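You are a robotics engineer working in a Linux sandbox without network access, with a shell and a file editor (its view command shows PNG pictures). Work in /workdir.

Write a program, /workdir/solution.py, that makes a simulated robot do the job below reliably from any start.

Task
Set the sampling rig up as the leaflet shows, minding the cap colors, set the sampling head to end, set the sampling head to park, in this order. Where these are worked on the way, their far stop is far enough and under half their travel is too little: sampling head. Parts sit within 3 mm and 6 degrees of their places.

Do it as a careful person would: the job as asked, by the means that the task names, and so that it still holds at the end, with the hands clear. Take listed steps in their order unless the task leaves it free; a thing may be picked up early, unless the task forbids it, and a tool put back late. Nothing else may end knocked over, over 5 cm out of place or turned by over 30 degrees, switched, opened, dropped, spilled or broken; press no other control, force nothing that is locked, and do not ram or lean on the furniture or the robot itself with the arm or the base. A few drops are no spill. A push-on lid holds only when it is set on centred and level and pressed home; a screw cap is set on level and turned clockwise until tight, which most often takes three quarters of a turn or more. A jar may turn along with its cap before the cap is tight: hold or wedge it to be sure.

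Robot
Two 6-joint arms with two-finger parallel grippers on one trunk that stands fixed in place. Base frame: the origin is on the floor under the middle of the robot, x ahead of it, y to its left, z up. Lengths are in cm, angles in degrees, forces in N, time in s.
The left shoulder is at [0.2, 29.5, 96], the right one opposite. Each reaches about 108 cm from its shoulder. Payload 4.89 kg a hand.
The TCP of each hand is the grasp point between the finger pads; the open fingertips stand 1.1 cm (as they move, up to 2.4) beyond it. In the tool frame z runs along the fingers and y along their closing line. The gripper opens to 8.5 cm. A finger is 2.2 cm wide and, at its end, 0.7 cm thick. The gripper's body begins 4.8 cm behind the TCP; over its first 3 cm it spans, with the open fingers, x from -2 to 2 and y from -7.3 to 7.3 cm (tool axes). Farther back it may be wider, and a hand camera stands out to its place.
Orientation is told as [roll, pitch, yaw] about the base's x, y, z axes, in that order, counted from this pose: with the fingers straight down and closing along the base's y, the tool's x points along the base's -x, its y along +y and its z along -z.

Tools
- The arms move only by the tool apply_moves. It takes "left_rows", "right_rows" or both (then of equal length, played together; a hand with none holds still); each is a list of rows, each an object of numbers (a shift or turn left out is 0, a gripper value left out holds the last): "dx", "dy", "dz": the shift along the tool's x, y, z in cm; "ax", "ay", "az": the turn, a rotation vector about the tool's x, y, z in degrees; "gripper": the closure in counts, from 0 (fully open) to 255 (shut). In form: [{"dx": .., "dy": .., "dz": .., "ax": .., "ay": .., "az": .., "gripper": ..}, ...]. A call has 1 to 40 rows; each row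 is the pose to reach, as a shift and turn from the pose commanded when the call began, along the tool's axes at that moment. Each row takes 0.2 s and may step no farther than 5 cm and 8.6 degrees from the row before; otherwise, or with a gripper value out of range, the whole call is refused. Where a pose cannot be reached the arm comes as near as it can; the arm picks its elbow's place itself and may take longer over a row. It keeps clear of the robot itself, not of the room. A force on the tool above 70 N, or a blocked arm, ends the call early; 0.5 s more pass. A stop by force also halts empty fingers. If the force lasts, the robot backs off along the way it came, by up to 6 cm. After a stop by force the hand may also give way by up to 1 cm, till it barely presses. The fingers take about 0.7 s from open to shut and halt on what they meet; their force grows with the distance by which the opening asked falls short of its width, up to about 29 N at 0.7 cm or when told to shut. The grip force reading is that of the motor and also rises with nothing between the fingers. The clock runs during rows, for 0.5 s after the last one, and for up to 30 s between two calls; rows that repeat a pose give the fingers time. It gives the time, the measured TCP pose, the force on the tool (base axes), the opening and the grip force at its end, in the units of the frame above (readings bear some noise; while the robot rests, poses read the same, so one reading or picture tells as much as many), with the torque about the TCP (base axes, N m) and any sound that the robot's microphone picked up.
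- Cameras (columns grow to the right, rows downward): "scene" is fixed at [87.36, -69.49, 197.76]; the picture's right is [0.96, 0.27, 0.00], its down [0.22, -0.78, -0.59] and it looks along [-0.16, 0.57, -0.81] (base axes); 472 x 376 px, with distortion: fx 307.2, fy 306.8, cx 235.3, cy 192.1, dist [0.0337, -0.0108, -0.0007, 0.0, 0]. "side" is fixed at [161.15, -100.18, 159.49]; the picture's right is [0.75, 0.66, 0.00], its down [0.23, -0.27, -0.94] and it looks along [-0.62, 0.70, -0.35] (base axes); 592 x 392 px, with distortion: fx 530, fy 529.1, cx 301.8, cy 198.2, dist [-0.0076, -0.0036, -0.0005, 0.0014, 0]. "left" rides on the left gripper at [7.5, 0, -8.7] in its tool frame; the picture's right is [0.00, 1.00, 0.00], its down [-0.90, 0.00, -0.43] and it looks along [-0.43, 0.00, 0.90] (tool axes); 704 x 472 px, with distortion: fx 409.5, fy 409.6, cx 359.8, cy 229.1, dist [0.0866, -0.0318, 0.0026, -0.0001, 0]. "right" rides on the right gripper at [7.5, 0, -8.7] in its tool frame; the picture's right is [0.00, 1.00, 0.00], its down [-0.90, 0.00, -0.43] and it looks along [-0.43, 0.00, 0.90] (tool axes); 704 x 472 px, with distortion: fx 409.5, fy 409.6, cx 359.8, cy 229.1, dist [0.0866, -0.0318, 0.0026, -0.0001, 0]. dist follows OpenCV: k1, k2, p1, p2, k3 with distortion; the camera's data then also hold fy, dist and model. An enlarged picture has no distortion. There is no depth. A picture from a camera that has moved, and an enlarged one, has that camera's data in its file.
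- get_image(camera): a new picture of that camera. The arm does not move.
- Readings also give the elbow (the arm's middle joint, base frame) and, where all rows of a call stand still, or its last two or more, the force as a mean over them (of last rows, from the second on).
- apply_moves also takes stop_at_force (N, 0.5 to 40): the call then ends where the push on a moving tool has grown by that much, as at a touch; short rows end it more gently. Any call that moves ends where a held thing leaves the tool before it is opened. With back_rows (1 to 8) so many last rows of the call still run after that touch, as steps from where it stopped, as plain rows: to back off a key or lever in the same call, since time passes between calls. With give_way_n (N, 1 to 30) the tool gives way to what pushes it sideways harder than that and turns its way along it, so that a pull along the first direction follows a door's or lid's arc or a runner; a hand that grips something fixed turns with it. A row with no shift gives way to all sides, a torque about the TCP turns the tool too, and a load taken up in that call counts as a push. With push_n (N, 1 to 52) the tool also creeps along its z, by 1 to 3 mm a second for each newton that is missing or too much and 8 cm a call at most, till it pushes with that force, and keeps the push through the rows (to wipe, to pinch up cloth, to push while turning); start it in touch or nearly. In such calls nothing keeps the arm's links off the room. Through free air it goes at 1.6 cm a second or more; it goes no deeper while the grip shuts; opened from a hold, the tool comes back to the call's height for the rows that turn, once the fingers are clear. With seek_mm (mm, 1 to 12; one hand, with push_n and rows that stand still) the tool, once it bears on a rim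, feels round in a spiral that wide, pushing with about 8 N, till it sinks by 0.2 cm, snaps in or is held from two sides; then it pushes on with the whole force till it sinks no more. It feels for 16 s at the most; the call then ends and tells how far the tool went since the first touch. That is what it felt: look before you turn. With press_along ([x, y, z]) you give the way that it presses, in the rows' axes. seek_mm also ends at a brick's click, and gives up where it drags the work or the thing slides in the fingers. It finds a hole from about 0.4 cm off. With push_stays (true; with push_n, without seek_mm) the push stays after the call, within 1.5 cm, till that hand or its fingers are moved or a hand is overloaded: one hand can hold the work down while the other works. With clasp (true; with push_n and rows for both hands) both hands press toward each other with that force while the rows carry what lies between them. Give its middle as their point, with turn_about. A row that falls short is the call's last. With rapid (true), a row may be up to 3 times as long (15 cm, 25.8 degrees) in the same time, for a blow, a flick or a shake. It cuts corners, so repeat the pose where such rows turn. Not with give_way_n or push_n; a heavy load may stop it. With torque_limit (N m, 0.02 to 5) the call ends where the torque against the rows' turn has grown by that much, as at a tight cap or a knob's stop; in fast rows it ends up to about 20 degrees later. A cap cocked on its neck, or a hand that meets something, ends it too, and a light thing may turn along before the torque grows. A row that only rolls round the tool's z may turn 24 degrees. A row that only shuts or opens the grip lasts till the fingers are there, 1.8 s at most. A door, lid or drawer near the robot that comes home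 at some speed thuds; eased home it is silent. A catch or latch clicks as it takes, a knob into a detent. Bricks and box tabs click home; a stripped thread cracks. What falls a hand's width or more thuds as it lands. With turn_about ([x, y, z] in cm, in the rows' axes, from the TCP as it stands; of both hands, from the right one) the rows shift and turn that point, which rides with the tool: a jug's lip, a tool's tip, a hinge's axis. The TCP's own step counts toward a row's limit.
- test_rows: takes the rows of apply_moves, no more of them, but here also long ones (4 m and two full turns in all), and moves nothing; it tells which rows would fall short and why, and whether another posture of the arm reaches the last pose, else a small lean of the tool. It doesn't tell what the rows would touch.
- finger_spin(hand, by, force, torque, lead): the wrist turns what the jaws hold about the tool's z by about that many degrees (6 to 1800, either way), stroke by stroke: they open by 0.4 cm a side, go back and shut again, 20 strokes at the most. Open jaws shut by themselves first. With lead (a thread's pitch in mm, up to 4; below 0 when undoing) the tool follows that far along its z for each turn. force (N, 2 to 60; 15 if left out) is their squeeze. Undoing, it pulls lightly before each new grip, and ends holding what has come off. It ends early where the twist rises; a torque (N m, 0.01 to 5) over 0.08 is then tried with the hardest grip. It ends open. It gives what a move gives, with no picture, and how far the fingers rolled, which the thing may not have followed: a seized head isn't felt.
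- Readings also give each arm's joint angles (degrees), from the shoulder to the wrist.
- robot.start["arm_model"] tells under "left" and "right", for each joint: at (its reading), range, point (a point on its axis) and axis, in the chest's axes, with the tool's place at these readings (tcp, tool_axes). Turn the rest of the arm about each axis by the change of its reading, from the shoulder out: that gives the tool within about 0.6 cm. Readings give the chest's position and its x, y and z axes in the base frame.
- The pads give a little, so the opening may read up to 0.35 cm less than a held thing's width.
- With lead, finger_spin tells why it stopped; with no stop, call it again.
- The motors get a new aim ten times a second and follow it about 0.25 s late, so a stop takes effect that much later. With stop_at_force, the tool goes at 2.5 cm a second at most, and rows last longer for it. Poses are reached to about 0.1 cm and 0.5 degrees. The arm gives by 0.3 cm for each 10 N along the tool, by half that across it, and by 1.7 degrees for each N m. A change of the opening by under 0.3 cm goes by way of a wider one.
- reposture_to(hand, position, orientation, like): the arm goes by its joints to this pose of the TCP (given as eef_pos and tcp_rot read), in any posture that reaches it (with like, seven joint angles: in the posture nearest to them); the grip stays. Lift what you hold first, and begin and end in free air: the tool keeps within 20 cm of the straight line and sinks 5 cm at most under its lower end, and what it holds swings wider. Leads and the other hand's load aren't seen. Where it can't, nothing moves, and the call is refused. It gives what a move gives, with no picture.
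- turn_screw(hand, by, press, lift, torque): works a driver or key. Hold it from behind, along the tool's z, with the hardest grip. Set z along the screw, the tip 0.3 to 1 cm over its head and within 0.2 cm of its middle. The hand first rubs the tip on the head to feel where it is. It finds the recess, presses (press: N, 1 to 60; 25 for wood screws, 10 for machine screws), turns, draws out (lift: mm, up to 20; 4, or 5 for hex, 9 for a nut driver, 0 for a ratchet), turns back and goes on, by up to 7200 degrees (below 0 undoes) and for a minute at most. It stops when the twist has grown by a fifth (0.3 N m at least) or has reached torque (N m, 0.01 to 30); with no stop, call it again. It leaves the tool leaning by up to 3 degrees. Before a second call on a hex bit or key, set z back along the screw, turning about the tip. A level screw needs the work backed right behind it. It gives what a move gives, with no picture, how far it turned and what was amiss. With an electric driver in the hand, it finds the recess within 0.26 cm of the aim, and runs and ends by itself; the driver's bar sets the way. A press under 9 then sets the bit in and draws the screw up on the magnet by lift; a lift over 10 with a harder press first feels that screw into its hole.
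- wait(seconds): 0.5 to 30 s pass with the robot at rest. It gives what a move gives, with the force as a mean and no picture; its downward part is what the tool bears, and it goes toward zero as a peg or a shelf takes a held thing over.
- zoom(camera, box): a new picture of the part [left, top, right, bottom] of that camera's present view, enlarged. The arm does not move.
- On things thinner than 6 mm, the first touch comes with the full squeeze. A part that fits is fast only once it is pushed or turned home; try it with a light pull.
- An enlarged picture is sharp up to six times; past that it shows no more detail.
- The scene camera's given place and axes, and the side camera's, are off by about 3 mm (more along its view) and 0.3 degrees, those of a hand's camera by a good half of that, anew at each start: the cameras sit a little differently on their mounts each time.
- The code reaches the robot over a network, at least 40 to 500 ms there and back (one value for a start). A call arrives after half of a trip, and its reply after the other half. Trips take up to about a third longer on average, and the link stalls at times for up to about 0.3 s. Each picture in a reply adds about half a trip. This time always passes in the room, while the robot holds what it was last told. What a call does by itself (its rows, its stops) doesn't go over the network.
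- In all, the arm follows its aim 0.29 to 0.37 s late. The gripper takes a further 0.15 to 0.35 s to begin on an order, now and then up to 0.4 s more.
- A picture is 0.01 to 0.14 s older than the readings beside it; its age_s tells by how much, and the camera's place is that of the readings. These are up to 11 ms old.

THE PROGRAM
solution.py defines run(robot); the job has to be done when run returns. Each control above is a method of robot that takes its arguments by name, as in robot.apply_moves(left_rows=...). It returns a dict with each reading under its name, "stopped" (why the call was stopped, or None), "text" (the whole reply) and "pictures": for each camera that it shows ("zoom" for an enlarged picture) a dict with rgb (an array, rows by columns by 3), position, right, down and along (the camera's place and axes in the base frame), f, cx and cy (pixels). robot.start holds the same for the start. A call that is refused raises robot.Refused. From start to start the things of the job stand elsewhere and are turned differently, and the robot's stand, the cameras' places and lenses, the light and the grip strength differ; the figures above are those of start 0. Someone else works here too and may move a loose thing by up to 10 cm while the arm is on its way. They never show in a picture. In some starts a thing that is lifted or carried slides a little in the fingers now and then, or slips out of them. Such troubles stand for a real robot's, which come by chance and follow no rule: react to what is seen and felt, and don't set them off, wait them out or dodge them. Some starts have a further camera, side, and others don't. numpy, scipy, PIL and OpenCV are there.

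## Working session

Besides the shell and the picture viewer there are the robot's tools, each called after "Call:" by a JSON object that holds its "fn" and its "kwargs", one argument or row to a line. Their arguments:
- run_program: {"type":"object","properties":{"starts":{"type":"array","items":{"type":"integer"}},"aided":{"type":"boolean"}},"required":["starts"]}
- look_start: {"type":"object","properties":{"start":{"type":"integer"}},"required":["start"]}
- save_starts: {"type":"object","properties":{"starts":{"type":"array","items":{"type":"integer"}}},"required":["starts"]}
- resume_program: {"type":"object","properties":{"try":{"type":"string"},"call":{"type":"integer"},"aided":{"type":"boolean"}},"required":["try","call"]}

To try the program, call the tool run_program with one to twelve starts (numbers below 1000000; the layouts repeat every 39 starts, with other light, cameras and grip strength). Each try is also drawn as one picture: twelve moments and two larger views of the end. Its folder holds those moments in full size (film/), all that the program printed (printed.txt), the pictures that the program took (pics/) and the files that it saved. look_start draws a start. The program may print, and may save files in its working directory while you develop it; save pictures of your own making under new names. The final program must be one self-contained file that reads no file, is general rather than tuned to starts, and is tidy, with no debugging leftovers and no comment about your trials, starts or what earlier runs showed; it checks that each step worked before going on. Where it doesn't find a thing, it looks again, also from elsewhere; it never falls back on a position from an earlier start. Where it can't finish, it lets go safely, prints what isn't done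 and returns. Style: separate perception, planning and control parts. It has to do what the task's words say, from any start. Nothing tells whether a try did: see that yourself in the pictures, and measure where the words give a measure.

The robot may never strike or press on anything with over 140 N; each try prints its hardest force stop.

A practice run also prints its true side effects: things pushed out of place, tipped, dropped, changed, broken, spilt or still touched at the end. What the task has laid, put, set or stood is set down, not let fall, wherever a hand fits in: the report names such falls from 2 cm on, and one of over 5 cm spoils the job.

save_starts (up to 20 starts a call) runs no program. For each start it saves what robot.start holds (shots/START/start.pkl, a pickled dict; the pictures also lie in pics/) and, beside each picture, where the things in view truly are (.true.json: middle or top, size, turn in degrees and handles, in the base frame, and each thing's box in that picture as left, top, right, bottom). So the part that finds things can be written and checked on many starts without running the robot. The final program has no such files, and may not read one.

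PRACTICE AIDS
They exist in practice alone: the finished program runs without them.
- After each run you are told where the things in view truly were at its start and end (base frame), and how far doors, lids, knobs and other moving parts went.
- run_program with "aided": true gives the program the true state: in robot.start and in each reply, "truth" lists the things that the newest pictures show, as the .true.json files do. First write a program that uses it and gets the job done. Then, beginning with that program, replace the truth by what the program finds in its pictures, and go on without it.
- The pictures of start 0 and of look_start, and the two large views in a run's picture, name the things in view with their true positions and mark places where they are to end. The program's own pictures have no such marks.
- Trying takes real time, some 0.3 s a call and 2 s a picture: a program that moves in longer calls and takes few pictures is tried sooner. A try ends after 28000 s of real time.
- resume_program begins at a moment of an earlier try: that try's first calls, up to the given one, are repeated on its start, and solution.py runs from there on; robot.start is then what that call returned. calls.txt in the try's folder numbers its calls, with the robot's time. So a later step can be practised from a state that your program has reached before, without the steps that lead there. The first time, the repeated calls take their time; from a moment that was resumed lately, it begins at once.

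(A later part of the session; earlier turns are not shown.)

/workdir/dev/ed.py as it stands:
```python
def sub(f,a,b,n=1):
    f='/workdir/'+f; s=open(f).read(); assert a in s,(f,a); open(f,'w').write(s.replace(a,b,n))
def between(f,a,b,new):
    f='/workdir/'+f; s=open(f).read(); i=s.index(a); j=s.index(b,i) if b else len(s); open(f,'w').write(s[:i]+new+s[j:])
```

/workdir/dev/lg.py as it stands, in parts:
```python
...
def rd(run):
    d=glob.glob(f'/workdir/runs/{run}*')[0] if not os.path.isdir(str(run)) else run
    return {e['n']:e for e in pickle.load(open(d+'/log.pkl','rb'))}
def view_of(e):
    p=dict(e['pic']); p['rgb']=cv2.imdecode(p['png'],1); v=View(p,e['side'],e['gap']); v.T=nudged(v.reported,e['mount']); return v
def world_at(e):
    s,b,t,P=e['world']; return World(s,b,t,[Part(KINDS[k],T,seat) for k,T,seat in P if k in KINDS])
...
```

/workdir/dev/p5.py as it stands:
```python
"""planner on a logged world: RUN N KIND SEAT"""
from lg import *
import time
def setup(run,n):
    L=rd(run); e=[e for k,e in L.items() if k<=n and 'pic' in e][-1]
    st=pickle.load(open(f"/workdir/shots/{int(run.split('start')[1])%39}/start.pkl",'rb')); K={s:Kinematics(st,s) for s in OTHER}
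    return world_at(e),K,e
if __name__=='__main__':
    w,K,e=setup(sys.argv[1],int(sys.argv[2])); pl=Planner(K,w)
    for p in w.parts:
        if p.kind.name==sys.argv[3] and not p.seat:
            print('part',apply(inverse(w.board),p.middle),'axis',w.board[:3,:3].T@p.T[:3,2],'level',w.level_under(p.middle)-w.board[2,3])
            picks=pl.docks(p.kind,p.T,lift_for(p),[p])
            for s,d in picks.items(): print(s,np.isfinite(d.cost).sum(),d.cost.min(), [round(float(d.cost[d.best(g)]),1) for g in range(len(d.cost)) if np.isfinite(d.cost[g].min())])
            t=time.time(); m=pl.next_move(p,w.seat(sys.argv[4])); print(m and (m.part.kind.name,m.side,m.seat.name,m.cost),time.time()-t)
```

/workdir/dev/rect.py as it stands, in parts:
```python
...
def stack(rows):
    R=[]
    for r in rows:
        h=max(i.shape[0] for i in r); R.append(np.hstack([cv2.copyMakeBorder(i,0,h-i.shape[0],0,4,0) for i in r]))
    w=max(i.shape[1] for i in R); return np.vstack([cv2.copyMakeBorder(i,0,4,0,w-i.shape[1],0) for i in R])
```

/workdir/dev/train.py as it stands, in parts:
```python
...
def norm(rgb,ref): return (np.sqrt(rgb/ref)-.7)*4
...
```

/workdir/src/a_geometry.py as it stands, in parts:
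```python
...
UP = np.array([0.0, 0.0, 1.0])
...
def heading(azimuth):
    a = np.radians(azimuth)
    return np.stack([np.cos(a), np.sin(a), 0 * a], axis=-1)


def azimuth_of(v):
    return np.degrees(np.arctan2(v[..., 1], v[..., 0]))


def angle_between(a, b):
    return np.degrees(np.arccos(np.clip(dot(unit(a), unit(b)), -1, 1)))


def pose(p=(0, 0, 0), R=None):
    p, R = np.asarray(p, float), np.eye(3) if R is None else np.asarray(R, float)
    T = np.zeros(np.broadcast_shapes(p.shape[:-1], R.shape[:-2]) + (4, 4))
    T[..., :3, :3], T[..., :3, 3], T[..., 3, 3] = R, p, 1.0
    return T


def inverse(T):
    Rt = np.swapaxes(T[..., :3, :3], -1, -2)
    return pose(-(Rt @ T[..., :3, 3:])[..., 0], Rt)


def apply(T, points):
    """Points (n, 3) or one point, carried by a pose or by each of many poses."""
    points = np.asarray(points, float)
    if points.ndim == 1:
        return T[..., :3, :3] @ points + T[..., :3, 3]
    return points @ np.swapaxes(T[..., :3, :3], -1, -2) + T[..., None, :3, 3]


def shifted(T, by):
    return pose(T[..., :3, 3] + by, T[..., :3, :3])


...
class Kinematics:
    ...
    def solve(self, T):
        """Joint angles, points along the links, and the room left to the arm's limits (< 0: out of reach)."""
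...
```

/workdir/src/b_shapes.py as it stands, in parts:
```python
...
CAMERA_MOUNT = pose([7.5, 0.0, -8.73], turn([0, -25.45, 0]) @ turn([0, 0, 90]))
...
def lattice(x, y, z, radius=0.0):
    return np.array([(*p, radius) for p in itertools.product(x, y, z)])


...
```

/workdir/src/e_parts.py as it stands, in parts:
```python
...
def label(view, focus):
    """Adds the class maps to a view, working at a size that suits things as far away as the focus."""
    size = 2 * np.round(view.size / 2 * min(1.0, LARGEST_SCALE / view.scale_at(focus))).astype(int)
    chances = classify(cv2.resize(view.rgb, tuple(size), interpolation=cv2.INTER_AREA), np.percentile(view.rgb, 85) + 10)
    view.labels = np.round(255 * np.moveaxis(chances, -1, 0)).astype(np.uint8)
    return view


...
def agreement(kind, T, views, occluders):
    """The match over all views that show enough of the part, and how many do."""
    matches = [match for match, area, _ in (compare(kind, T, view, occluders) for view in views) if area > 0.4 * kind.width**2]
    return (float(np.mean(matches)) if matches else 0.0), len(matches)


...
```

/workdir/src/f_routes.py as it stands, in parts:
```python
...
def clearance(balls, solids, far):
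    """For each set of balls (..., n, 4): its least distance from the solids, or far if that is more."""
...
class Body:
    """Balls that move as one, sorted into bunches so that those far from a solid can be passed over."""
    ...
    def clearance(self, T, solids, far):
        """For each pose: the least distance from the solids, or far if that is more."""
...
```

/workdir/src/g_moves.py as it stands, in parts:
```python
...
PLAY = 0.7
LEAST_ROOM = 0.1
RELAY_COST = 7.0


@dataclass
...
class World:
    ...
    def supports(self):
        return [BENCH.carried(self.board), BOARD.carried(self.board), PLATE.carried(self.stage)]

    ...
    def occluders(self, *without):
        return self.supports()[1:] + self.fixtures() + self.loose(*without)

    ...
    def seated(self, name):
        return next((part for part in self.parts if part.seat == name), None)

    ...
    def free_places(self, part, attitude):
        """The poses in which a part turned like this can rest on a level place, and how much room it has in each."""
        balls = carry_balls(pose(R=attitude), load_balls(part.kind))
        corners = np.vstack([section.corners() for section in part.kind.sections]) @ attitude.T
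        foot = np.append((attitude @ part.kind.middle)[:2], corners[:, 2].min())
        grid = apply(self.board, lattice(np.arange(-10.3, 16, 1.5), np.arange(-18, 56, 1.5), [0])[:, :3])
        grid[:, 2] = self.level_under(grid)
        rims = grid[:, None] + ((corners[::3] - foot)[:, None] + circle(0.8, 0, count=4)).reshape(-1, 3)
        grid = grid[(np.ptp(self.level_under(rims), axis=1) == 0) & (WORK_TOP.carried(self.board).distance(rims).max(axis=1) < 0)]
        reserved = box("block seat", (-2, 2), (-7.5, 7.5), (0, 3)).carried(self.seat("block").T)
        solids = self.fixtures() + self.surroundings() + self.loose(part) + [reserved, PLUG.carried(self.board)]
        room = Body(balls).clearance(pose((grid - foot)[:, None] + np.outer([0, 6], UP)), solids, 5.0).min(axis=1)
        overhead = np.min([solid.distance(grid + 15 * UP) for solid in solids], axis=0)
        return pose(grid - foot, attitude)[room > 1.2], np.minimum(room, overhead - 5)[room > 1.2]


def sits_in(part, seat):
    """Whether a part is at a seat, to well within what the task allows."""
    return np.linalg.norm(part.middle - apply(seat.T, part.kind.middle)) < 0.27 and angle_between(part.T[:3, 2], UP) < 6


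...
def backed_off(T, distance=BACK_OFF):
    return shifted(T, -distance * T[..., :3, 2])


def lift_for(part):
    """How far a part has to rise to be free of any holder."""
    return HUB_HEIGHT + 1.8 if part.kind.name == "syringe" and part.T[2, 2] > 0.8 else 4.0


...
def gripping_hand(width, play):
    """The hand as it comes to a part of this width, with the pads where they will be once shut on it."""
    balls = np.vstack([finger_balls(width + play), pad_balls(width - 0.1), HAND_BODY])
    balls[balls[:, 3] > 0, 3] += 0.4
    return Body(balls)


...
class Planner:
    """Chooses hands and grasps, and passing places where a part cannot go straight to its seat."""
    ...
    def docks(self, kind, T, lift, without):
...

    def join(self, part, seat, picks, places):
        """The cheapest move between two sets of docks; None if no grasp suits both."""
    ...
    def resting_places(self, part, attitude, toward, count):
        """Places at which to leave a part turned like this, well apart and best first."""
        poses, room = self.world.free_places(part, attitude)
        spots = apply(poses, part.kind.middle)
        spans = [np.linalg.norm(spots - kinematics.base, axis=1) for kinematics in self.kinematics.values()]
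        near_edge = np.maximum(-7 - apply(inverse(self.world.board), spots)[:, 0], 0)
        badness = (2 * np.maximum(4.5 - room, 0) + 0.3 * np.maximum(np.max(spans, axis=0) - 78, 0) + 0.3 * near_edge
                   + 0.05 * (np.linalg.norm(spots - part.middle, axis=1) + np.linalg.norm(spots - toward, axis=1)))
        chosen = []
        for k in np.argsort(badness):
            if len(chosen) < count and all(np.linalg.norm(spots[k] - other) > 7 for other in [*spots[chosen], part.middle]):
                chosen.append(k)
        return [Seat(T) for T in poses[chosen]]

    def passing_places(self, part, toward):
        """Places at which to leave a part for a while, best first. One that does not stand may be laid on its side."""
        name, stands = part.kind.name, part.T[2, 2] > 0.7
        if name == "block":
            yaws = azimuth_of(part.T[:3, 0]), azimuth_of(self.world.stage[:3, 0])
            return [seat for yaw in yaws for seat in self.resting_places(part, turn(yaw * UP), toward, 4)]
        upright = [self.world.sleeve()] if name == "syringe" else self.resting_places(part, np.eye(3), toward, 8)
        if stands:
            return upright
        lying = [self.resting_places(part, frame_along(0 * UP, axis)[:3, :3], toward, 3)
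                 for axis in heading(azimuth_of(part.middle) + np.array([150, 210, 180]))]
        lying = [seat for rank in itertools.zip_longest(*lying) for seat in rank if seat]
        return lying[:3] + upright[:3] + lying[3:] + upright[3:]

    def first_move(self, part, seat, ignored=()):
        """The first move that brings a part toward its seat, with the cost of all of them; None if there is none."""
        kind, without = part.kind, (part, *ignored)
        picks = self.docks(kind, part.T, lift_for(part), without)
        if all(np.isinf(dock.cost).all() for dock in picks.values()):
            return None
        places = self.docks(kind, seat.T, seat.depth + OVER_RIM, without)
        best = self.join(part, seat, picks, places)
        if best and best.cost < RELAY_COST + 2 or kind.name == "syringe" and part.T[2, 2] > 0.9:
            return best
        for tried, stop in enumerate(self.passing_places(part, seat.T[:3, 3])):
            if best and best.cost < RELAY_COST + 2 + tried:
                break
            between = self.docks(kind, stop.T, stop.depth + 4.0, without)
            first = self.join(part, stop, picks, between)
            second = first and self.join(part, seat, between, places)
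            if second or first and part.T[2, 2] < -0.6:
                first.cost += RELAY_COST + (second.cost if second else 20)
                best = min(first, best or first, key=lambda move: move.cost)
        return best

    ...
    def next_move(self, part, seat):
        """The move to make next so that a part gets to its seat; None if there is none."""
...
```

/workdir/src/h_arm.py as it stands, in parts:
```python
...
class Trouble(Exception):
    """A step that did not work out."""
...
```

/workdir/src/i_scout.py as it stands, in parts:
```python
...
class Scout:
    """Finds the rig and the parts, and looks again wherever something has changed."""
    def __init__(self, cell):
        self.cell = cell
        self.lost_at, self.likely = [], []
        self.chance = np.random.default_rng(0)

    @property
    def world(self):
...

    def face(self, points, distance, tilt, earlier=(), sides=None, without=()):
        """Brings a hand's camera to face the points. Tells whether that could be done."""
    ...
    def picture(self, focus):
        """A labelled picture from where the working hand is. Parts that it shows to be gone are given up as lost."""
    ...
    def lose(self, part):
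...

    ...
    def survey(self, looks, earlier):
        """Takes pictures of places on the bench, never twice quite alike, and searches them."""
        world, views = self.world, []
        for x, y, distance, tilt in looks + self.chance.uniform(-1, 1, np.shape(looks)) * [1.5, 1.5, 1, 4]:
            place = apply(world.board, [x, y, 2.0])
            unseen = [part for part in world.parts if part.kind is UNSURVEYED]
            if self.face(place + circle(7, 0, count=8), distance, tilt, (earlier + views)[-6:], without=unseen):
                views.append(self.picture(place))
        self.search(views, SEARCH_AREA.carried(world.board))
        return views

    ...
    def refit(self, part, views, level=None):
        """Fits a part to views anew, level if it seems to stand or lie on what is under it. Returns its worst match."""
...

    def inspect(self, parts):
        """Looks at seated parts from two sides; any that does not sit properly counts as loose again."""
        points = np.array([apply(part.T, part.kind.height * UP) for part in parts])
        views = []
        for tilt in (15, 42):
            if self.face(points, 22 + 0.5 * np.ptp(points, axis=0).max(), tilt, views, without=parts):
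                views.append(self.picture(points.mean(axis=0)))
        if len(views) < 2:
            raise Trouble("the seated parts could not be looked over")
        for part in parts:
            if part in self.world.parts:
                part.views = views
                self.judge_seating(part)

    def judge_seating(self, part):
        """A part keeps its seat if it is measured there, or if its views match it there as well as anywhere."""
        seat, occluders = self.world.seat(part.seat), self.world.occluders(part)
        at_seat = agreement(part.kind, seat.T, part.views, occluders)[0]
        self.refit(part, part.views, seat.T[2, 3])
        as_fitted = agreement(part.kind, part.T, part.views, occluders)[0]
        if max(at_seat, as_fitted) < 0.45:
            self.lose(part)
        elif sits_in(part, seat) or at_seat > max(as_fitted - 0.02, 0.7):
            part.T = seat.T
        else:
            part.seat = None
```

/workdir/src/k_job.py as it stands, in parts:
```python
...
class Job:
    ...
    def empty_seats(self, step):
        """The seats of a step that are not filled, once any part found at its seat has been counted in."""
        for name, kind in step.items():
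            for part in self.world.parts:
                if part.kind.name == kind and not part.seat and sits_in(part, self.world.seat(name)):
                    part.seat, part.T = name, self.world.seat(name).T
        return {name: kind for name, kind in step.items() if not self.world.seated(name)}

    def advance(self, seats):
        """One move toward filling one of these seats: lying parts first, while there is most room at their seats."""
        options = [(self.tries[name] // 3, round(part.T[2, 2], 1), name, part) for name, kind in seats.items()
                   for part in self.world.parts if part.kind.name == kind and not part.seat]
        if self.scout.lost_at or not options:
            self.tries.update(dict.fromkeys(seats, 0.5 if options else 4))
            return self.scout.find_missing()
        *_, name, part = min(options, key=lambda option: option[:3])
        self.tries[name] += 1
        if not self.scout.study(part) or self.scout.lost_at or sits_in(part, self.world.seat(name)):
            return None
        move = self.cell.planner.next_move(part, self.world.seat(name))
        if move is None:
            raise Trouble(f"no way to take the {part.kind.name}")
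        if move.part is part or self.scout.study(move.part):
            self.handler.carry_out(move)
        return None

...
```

```bash
cd /workdir/dev; python3 - <<'EOF'
from ed import *
sub('src/g_moves.py','''        room = Body(balls).clearance(pose((grid - foot)[:, None] + np.outer([0, 6], UP)), solids, 5.0).min(axis=1)
''','''        room = Body(balls).clearance(pose((grid - foot)[:, None] + np.outer([0, 6], UP)), solids, 5.0).min(axis=1)
        for step in self.supports()[1:]:
            beside = grid[:, 2] < step.T[2, 3]
            room[beside] = np.minimum(room[beside], Body(balls).clearance(pose(grid[beside] - foot), [step], 5.0) + 1.0)
''')
sub('src/g_moves.py','''                   + 0.05 * (np.linalg.norm(spots - part.middle, axis=1) + np.linalg.norm(spots - toward, axis=1)))''',
'''                   + 0.05 * (np.linalg.norm(spots - part.middle, axis=1) + np.linalg.norm(spots - toward, axis=1))
                   + CHANCE.uniform(0, 1, len(spots)))''')
sub('src/g_moves.py','''azimuth_of(part.middle) + np.array([150, 210, 180]))]''','''azimuth_of(part.middle) + CHANCE.normal([150, 210, 180], 12))]''')
sub('src/g_moves.py','''RELAY_COST = 7.0
''','''RELAY_COST = 7.0
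CHANCE = np.random.default_rng(0)  # varies viewpoints and passing places, so that a second attempt is not like the first
''')
sub('src/g_moves.py','''            if second or first and part.T[2, 2] < -0.6:''','''            if second or first and part.T[2, 2] < 0.7:''')
sub('src/i_scout.py','''        self.chance = np.random.default_rng(0)
''','')
sub('src/i_scout.py','self.chance.uniform','CHANCE.uniform')
EOF
for i in 1; do python3 p5.py 017_start22 84 "white vial" "well 3"; done
cat > q4.py <<'EOF'
"""seated parts: match at the seat and as fitted, for inspect views"""
from lg import *
import i_scout
for run in sys.argv[1:]:
    L=rd(run); E=[e for e in L.values() if e['tag']=='inspect']
    for a,b in zip(E,E[1:]):
        if b['n']-a['n']>3: continue
        w=world_at(a); S=i_scout.Scout(type('C',(),dict(world=w))()); 
        c=a['tool']@CAMERA_MOUNT; seated=[p for p in w.parts if p.seat]; f=min(seated,key=lambda p:angle_between(p.middle-c[:3,3],c[:3,2]))
        V=[label(view_of(e),f.middle) for e in (a,b)]; out=[]
        for p in seated:
            if p.seat.split()[-1]=='ring' and f.seat.split()[-1]=='ring' or p.seat.split()[0]==f.seat.split()[0] or {p.seat[:4],f.seat[:4]}=={'well','bloc'}:
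                seat=w.seat(p.seat); occ=w.occluders(p); p.T=seat.T; at,n=agreement(p.kind,seat.T,V,occ); up=agreement(p.kind,shifted(seat.T,.8*UP),V,occ)[0]
                S.refit(p,V,seat.T[2,3]); fit=agreement(p.kind,p.T,V,occ)[0]
                out.append(f"{p.kind.name[:3]} {at:.2f}{fit-at:+.2f}({up-at:+.2f}) d{np.linalg.norm(p.middle-apply(seat.T,p.kind.middle)):.1f}"+('!'*(n<2))); p.T=seat.T
        print(run[-2:],a['n'],' | '.join(out))
EOF
python3 q4.py 017_start0 017_start1 017_start4 | cut -c1-170
```

```text
part [12.12 11.27  0.74] axis [ 1.   -0.01  0.  ] level 0.0
left 2 1.9890316009490947 [inf, 2.0]
right 2 1.9890316009490947 [inf, 2.0]
None 3.9799392223358154
t0 73 blo 0.87+0.04(-0.15) d0.2
t0 258 blo 0.70+0.03(-0.07) d0.1 | red 0.70+0.04(-0.16) d0.2 | yel 0.66+0.04(-0.12) d0.4 | gre 0.68+0.02(-0.15) d0.4 | blu 0.73+0.03(-0.17) d0.5 | whi 0.71+0.01(-0.13) d0
t1 98 blo 0.90+0.00(-0.14) d0.1
t1 199 blo 0.67+0.00(-0.06) d0.1 | red 0.77-0.01(-0.14) d0.3 | yel 0.75+0.01(-0.10) d0.1 | gre 0.70+0.04(-0.13) d0.3 | blu 0.72+0.02(-0.18) d0.1 | whi 0.70+0.01(-0.06) d0
t1 207 blo 0.66+0.02(-0.05) d0.1 | red 0.78+0.03(-0.14) d0.1 | yel 0.69+0.01(-0.10) d0.1 | gre 0.69+0.03(-0.14) d0.2 | blu 0.73+0.05(-0.18) d0.3 | whi 0.75-0.03(-0.09) d0
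t1 219 blo 0.69-0.00(-0.08) d0.2 | red 0.78+0.02(-0.14) d0.1 | yel 0.76+0.02(-0.14) d0.1 | gre 0.74+0.03(-0.18) d0.1 | blu 0.75-0.01(-0.16) d0.0 | whi 0.81-0.06(-0.14) d0
t1 261 cre 0.84+0.04(-0.19) d0.2 | ora 0.87-0.00(-0.21) d0.1
t1 321 rin 0.82+0.00(-0.11) d0.1 | rin 0.76+0.01(-0.13) d0.1
t1 347 syr 0.71-0.00(-0.08) d0.5
t1 377 blo 0.74+0.00(-0.08) d0.1 | red 0.83+0.04(-0.24) d0.1 | yel 0.00+0.00(+0.00) d0.0! | gre 0.79+0.02(-0.25) d0.1 | blu 0.86-0.00(-0.22) d0.0 | whi 0.79+0.03(-0.21) d
t1 379 blo 0.73+0.01(-0.08) d0.1 | red 0.83+0.00(-0.18) d0.0 | yel 0.73+0.05(-0.13) d0.8! | gre 0.75+0.02(-0.22) d0.1 | blu 0.84-0.01(-0.22) d0.0 | whi 0.77-0.10(-0.16) d
t1 381 blo 0.70+0.01(-0.07) d0.1 | red 0.81+0.00(-0.17) d0.0 | yel 0.77-0.00(-0.14) d0.1 | gre 0.76+0.01(-0.18) d0.1 | blu 0.76-0.00(-0.20) d0.0 | whi 0.77-0.04(-0.11) d0
t1 383 blo 0.75-0.01(-0.06) d0.1 | red 0.80+0.01(-0.18) d0.1 | yel 0.81-0.00(-0.15) d0.2! | gre 0.80-0.08(-0.21) d1.3! | blu 0.71+0.01(-0.15) d0.0 | whi 0.80+0.04(-0.12) 
t1 385 cre 0.84+0.00(-0.17) d0.1 | ora 0.86-0.02(-0.15) d0.1
t1 387 cre 0.85-0.00(-0.14) d0.1 | ora 0.84-0.01(-0.15) d0.1
t1 389 rin 0.82+0.00(-0.12) d0.0 | rin 0.77+0.01(-0.14) d0.1
t1 391 rin 0.84+0.00(-0.12) d0.0 | rin 0.85+0.01(-0.16) d0.0
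t1 393 syr 0.62+0.00(-0.08) d0.0
t4 76 blo 0.89+0.01(-0.12) d0.1
t4 202 blo 0.77+0.01(-0.05) d0.1 | red 0.77-0.01(-0.16) d0.4 | yel 0.83-0.01(-0.16) d0.3 | gre 0.75+0.01(-0.14) d0.0 | blu 0.77+0.01(-0.13) d0.5! | whi 0.76-0.02(-0.10) d
t4 216 blo 0.70-0.01(-0.05) d0.0 | red 0.74-0.01(-0.18) d0.1 | yel 0.71-0.12(-0.10) d0.5 | gre 0.67+0.00(-0.16) d0.0 | blu 0.56+0.03(-0.14) d1.2! | whi 0.71-0.05(-0.10) d
t4 244 blo 0.70+0.01(-0.04) d0.1 | red 0.77-0.00(-0.19) d0.0 | yel 0.71-0.06(-0.09) d0.3 | gre 0.66+0.01(-0.15) d0.2 | blu 0.40+0.16(-0.12) d2.3! | whi 0.68-0.08(-0.10) d
t4 260 blo 0.76+0.01(-0.06) d0.1 | red 0.81-0.01(-0.17) d0.0 | yel 0.78+0.04(-0.15) d0.4 | gre 0.76-0.00(-0.18) d0.1 | whi 0.80+0.01(-0.14) d0.0 | blu 0.77+0.04(-0.13) d0
t4 268 blo 0.75+0.01(-0.06) d0.1 | red 0.82+0.01(-0.14) d0.0 | yel 0.82+0.01(-0.15) d0.1 | gre 0.77-0.02(-0.18) d0.3 | whi 0.82-0.07(-0.13) d0.4 | blu 0.82+0.01(-0.16) d0
t4 309 ora 0.86+0.01(-0.17) d0.0 | cre 0.87-0.00(-0.20) d0.0
t4 444 rin 0.87-0.00(-0.14) d0.0 | rin 0.83+0.01(-0.08) d0.1
t4 472 syr 0.58+0.06(-0.08) d0.5
t4 502 blo 0.74+0.01(-0.09) d0.1 | red 0.81+0.04(-0.25) d0.1 | yel 0.30-0.30(-0.11) d0.2! | gre 0.77+0.02(-0.25) d0.1 | whi 0.82+0.01(-0.23) d0.1 | blu 0.83+0.03(-0.22) d
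t4 504 blo 0.73+0.01(-0.09) d0.1 | red 0.75+0.03(-0.21) d0.2 | yel 0.76+0.06(-0.14) d0.3! | gre 0.75+0.02(-0.21) d0.1 | whi 0.76-0.07(-0.19) d0.5 | blu 0.81+0.04(-0.22) d
t4 506 blo 0.71-0.01(-0.07) d0.2 | red 0.73+0.03(-0.19) d0.1 | yel 0.69+0.02(-0.19) d0.3 | gre 0.72+0.02(-0.19) d0.1 | whi 0.72-0.04(-0.15) d0.4 | blu 0.78-0.00(-0.16) d0
t4 508 blo 0.72+0.00(-0.08) d0.1 | red 0.79+0.04(-0.24) d0.3 | yel 0.65+0.04(-0.24) d0.5 | gre 0.77-0.00(-0.23) d0.3 | whi 0.75-0.00(-0.17) d0.4 | blu 0.79+0.05(-0.16) d0
t4 510 blo 0.75+0.02(-0.09) d0.2 | red 0.77+0.05(-0.23) d0.2 | gre 0.79+0.02(-0.25) d0.1 | whi 0.79+0.03(-0.19) d0.1 | blu 0.78+0.02(-0.19) d0.1
t4 518 blo 0.77+0.02(-0.07) d0.1 | red 0.72+0.06(-0.19) d0.2 | yel 0.60+0.05(-0.12) d0.2 | gre 0.71+0.03(-0.19) d0.1 | whi 0.75+0.01(-0.14) d0.4 | blu 0.73-0.00(-0.14) d0
t4 543 blo 0.79-0.01(-0.07) d0.1 | red 0.75+0.01(-0.19) d0.4 | yel 0.79+0.04(-0.12) d0.1 | gre 0.75+0.02(-0.19) d0.3 | whi 0.71-0.06(-0.14) d0.3 | blu 0.80-0.00(-0.19) d1
t4 567 blo 0.70+0.02(-0.07) d0.1 | red 0.74+0.01(-0.17) d0.1 | yel 0.72-0.05(-0.08) d0.6 | gre 0.73-0.01(-0.12) d0.3 | whi 0.70+0.03(-0.10) d0.1 | blu 0.74+0.03(-0.22) d0
t4 591 blo 0.71+0.01(-0.08) d0.1 | red 0.77+0.01(-0.17) d0.1 | yel 0.77-0.06(-0.10) d0.4 | gre 0.73+0.02(-0.16) d0.1 | whi 0.73-0.00(-0.09) d0.2 | blu 0.70-0.01(-0.22) d0
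t4 621 blo 0.70+0.00(-0.06) d0.2 | red 0.76+0.03(-0.16) d0.1 | yel 0.74+0.00(-0.14) d0.1 | gre 0.71+0.03(-0.14) d0.5 | whi 0.76-0.02(-0.08) d0.4 | blu 0.73+0.02(-0.19) d0
t4 635 blo 0.69+0.02(-0.08) d0.1 | red 0.74+0.04(-0.18) d0.1 | yel 0.75-0.09(-0.13) d0.6 | gre 0.66+0.07(-0.15) d0.1 | whi 0.76-0.04(-0.14) d0.4 | blu 0.65+0.00(-0.22) d0
t4 653 blo 0.73+0.01(-0.06) d0.1 | red 0.79-0.01(-0.22) d0.1 | yel 0.78+0.02(-0.13) d0.0 | gre 0.72+0.01(-0.15) d0.1 | whi 0.72+0.02(-0.12) d0.0 | blu 0.68+0.02(-0.13) d0
t4 677 blo 0.78+0.00(-0.07) d0.1 | red 0.77+0.02(-0.22) d0.3 | yel 0.79+0.03(-0.13) d0.3 | gre 0.76-0.00(-0.16) d0.0 | whi 0.78+0.00(-0.12) d0.0 | blu 0.78-0.01(-0.16) d0
```

```bash
cd /workdir/dev; python3 - <<'EOF'
from ed import *
between('src/i_scout.py','    def inspect(',None,'''    def inspect(self, parts):
        """Looks at seated parts from two sides or more; any that does not sit properly counts as loose again."""
        views, unclear = [], parts
        for tilt in (15, 42, 30, 50):
            points = np.array([apply(part.T, share * part.kind.height * UP) for part in unclear for share in (0.8, 1)])
            if self.face(points, 22 + 0.5 * np.ptp(points, axis=0).max(), tilt, views, without=parts):
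                views.append(self.picture(points.mean(axis=0)))
            unclear = [part for part in parts if agreement(part.kind, part.T, views, self.world.occluders(part))[1] < 2]
            if not unclear:
                break
        if len(views) < 2:
            raise Trouble("the seated parts could not be looked over")
        for part in parts:
            if part in self.world.parts:
                name, part.seat, part.views = part.seat, None, views
                if not self.count_in(part, self.world.seat(name)) and self.refit(part, views) < 0.45:
                    self.lose(part)

    def count_in(self, part, seat):
        """Gives a part a seat if it is measured there, or if its views match it there about as well as anywhere."""
        if np.linalg.norm(part.middle - apply(seat.T, part.kind.middle)) > 2.5:
            return False
        occluders = self.world.occluders(part)
        self.refit(part, part.views, seat.T[2, 3])
        at_seat, as_fitted = (agreement(part.kind, T, part.views, occluders)[0] for T in (seat.T, part.T))
        if at_seat > 0.5 and (sits_in(part, seat) or at_seat > as_fitted - 0.07):
            part.seat, part.T = seat.name, seat.T
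        return part.seat is not None
''')
sub('src/k_job.py','''                if part.kind.name == kind and not part.seat and sits_in(part, self.world.seat(name)):
                    part.seat, part.T = name, self.world.seat(name).T
''','''                if part.kind.name == kind and not part.seat and part.views and not self.world.seated(name):
                    self.scout.count_in(part, self.world.seat(name))
''')
sub('src/k_job.py','''or self.scout.lost_at or sits_in(part, self.world.seat(name)):''','''or self.scout.lost_at or self.scout.count_in(part, self.world.seat(name)):''')
EOF
python3 - <<'EOF'
from p5 import *
w,K,e=setup('017_start22',84); pl=Planner(K,w)
p=[p for p in w.parts if p.kind.name=='white vial'][0]; seat=w.seat('well 3')
picks=pl.docks(p.kind,p.T,lift_for(p),[p]); places=pl.docks(p.kind,seat.T,3.2,[p])
for stop in pl.passing_places(p,seat.T[:3,3]):
    b=pl.docks(p.kind,stop.T,4.,[p]); f=pl.join(p,stop,picks,b); s=pl.join(p,seat,b,places)
    print(apply(inverse(w.board),stop.T[:3,3]),w.board[:3,:3].T@stop.T[:3,2],f and f.cost,s and s.cost,[d.cost[83].min() for d in b.values()])
    T=b['right'].tools[83,0]; print('    ',K['right'].solve(np.stack([T,backed_off(T)]))[2],[float(gripping_hand(1.5,PLAY).clearance(T,g,.7).round(2)) for g in d.groups] if (d:=b['right']) else 0)
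EOF
```

```text
[15.95  2.32  0.74] [-0.96  0.29  0.  ] None 6.461052926740448 [np.float64(inf), np.float64(inf)]
     [5.08 5.09] [0.24, -0.13, 0.7, 0.7, 0.7]
[15.73  4.19  0.74] [-0.86 -0.51  0.  ] None 5.386297173348976 [np.float64(inf), np.float64(inf)]
     [2.74 2.75] [0.24, -0.2, 0.7, 0.63, 0.7]
[15.82  1.99  0.74] [-0.9   0.43  0.  ] None 6.461052926740448 [np.float64(inf), np.float64(inf)]
     [7.32 7.34] [0.24, -0.2, 0.7, 0.7, 0.7]
[-7.3   9.    0.56] [0. 0. 1.] None 0.5 [np.float64(inf), np.float64(inf)]
     [ 0.34 -0.3 ] [0.7, 0.7, 0.7, 0.7, 0.7]
[-7.3   0.    0.56] [0. 0. 1.] None 0.5 [np.float64(inf), np.float64(inf)]
     [-3.45 -2.37] [0.7, 0.7, 0.7, 0.7, 0.7]
[15.2  -1.5  -0.04] [0. 0. 1.] None 0.5 [np.float64(inf), np.float64(inf)]
     [2.64 0.89] [-5.87, -1.41, 0.7, -1.34, -2.28]
[ 5.45 33.82  2.14] [-0.96  0.29  0.  ] None 8.706624772311542 [np.float64(inf), np.float64(inf)]
     [12.12 11.4 ] [0.7, 0.7, 0.24, -1.95, 0.18]
[ 5.23 37.19  2.14] [-0.86 -0.51  0.  ] None 6.760129948879313 [np.float64(inf), np.float64(inf)]
     [0.18 0.19] [0.7, 0.7, 0.24, -1.91, 0.7]
[ 5.32 33.49  2.14] [-0.9   0.43  0.  ] None 5.116558490029924 [np.float64(inf), np.float64(inf)]
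     [13.24 11.  ] [0.7, 0.7, 0.24, -1.94, 0.43]
[15.95 -5.18  0.74] [-0.96  0.29  0.  ] None None [np.float64(inf), np.float64(inf)]
     [3.32 3.33] [0.24, -0.13, 0.7, 0.36, 0.46]
[15.73 -3.31  0.74] [-0.86 -0.51  0.  ] None None [np.float64(inf), np.float64(inf)]
     [4.52 4.53] [0.24, -0.2, 0.7, -0.37, -1.3]
[15.82 -5.51  0.74] [-0.9   0.43  0.  ] None None [np.float64(inf), np.float64(inf)]
     [5.57 5.58] [0.24, -0.2, 0.7, -0.38, -0.1]
[-10.3   30.    -0.04] [0. 0. 1.] None 0.5 [np.float64(inf), np.float64(inf)]
     [2.11 0.56] [0.7, 0.7, 0.7, 0.7, 0.7]
[-10.3   19.5   -0.04] [0. 0. 1.] None 0.5 [np.float64(inf), np.float64(inf)]
     [3.48 1.76] [0.7, 0.7, 0.7, 0.7, 0.7]
[ 1.7  16.5   1.36] [0. 0. 1.] None 0.5 [np.float64(inf), np.float64(inf)]
     [4.26 3.49] [-4.47, 0.7, 0.5, 0.7, -0.25]
[ 1.7  34.5   1.36] [0. 0. 1.] None 0.5 [np.float64(inf), np.float64(inf)]
     [4.23 2.98] [-4.47, 0.7, 0.44, 0.7, -0.25]
[-10.3   40.5   -0.04] [0. 0. 1.] None 0.5 [np.float64(inf), np.float64(inf)]
     [ 1.07 -0.24] [0.7, 0.7, 0.7, 0.7, 0.7]
```

```bash
cd /workdir/dev; python3 - <<'EOF'
from ed import *
sub('src/g_moves.py','''toward, 3)
                 for axis in heading(azimuth_of(part.middle) + CHANCE.normal([150, 210, 180], 12))]''','''toward, 3)
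                 for axis in heading(azimuth_of(part.middle) + CHANCE.normal([145, 215, 180, 105, 255], 10))]''')
sub('src/g_moves.py','return lying[:3] + upright[:3] + lying[3:] + upright[3:]','return lying[:5] + upright[:3] + lying[5:] + upright[3:]')
sub('src/g_moves.py','''        grid = apply(self.board, lattice(np.arange(-10.3, 16, 1.5), np.arange(-18, 56, 1.5), [0])[:, :3])''',
'''        x, y = CHANCE.uniform(0, 1.5, 2)
        grid = apply(self.board, lattice(np.arange(x - 11.5, 16, 1.5), np.arange(y - 19, 56, 1.5), [0])[:, :3])''')
EOF
python3 - <<'EOF'
from p5 import *
w,K,e=setup('017_start22',84); pl=Planner(K,w)
p=[p for p in w.parts if p.kind.name=='white vial'][0]; seat=w.seat('well 3')
for _ in range(4):
    t=time.time(); m=pl.next_move(p,seat); print(m and (m.side,m.cost,apply(inverse(w.board),m.seat.T[:3,3]),w.board[:3,:3].T@m.seat.T[:3,2]),time.time()-t)
EOF
```

```text
('left', np.float64(17.533662453806187), array([-6.46,  2.6 ,  1.34]), array([-0.39,  0.92,  0.  ])) 4.032670736312866
('left', np.float64(17.533662453806187), array([-7.  , 10.33,  1.34]), array([-0.29, -0.96,  0.  ])) 3.5692830085754395
('left', np.float64(17.533662453806187), array([-6.56, -0.19,  1.34]), array([-0.12,  0.99,  0.  ])) 4.339818239212036
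('right', np.float64(19.93032824745436), array([ -7.51, -13.15,   0.74]), array([-0.85, -0.52,  0.  ])) 4.978397846221924
```

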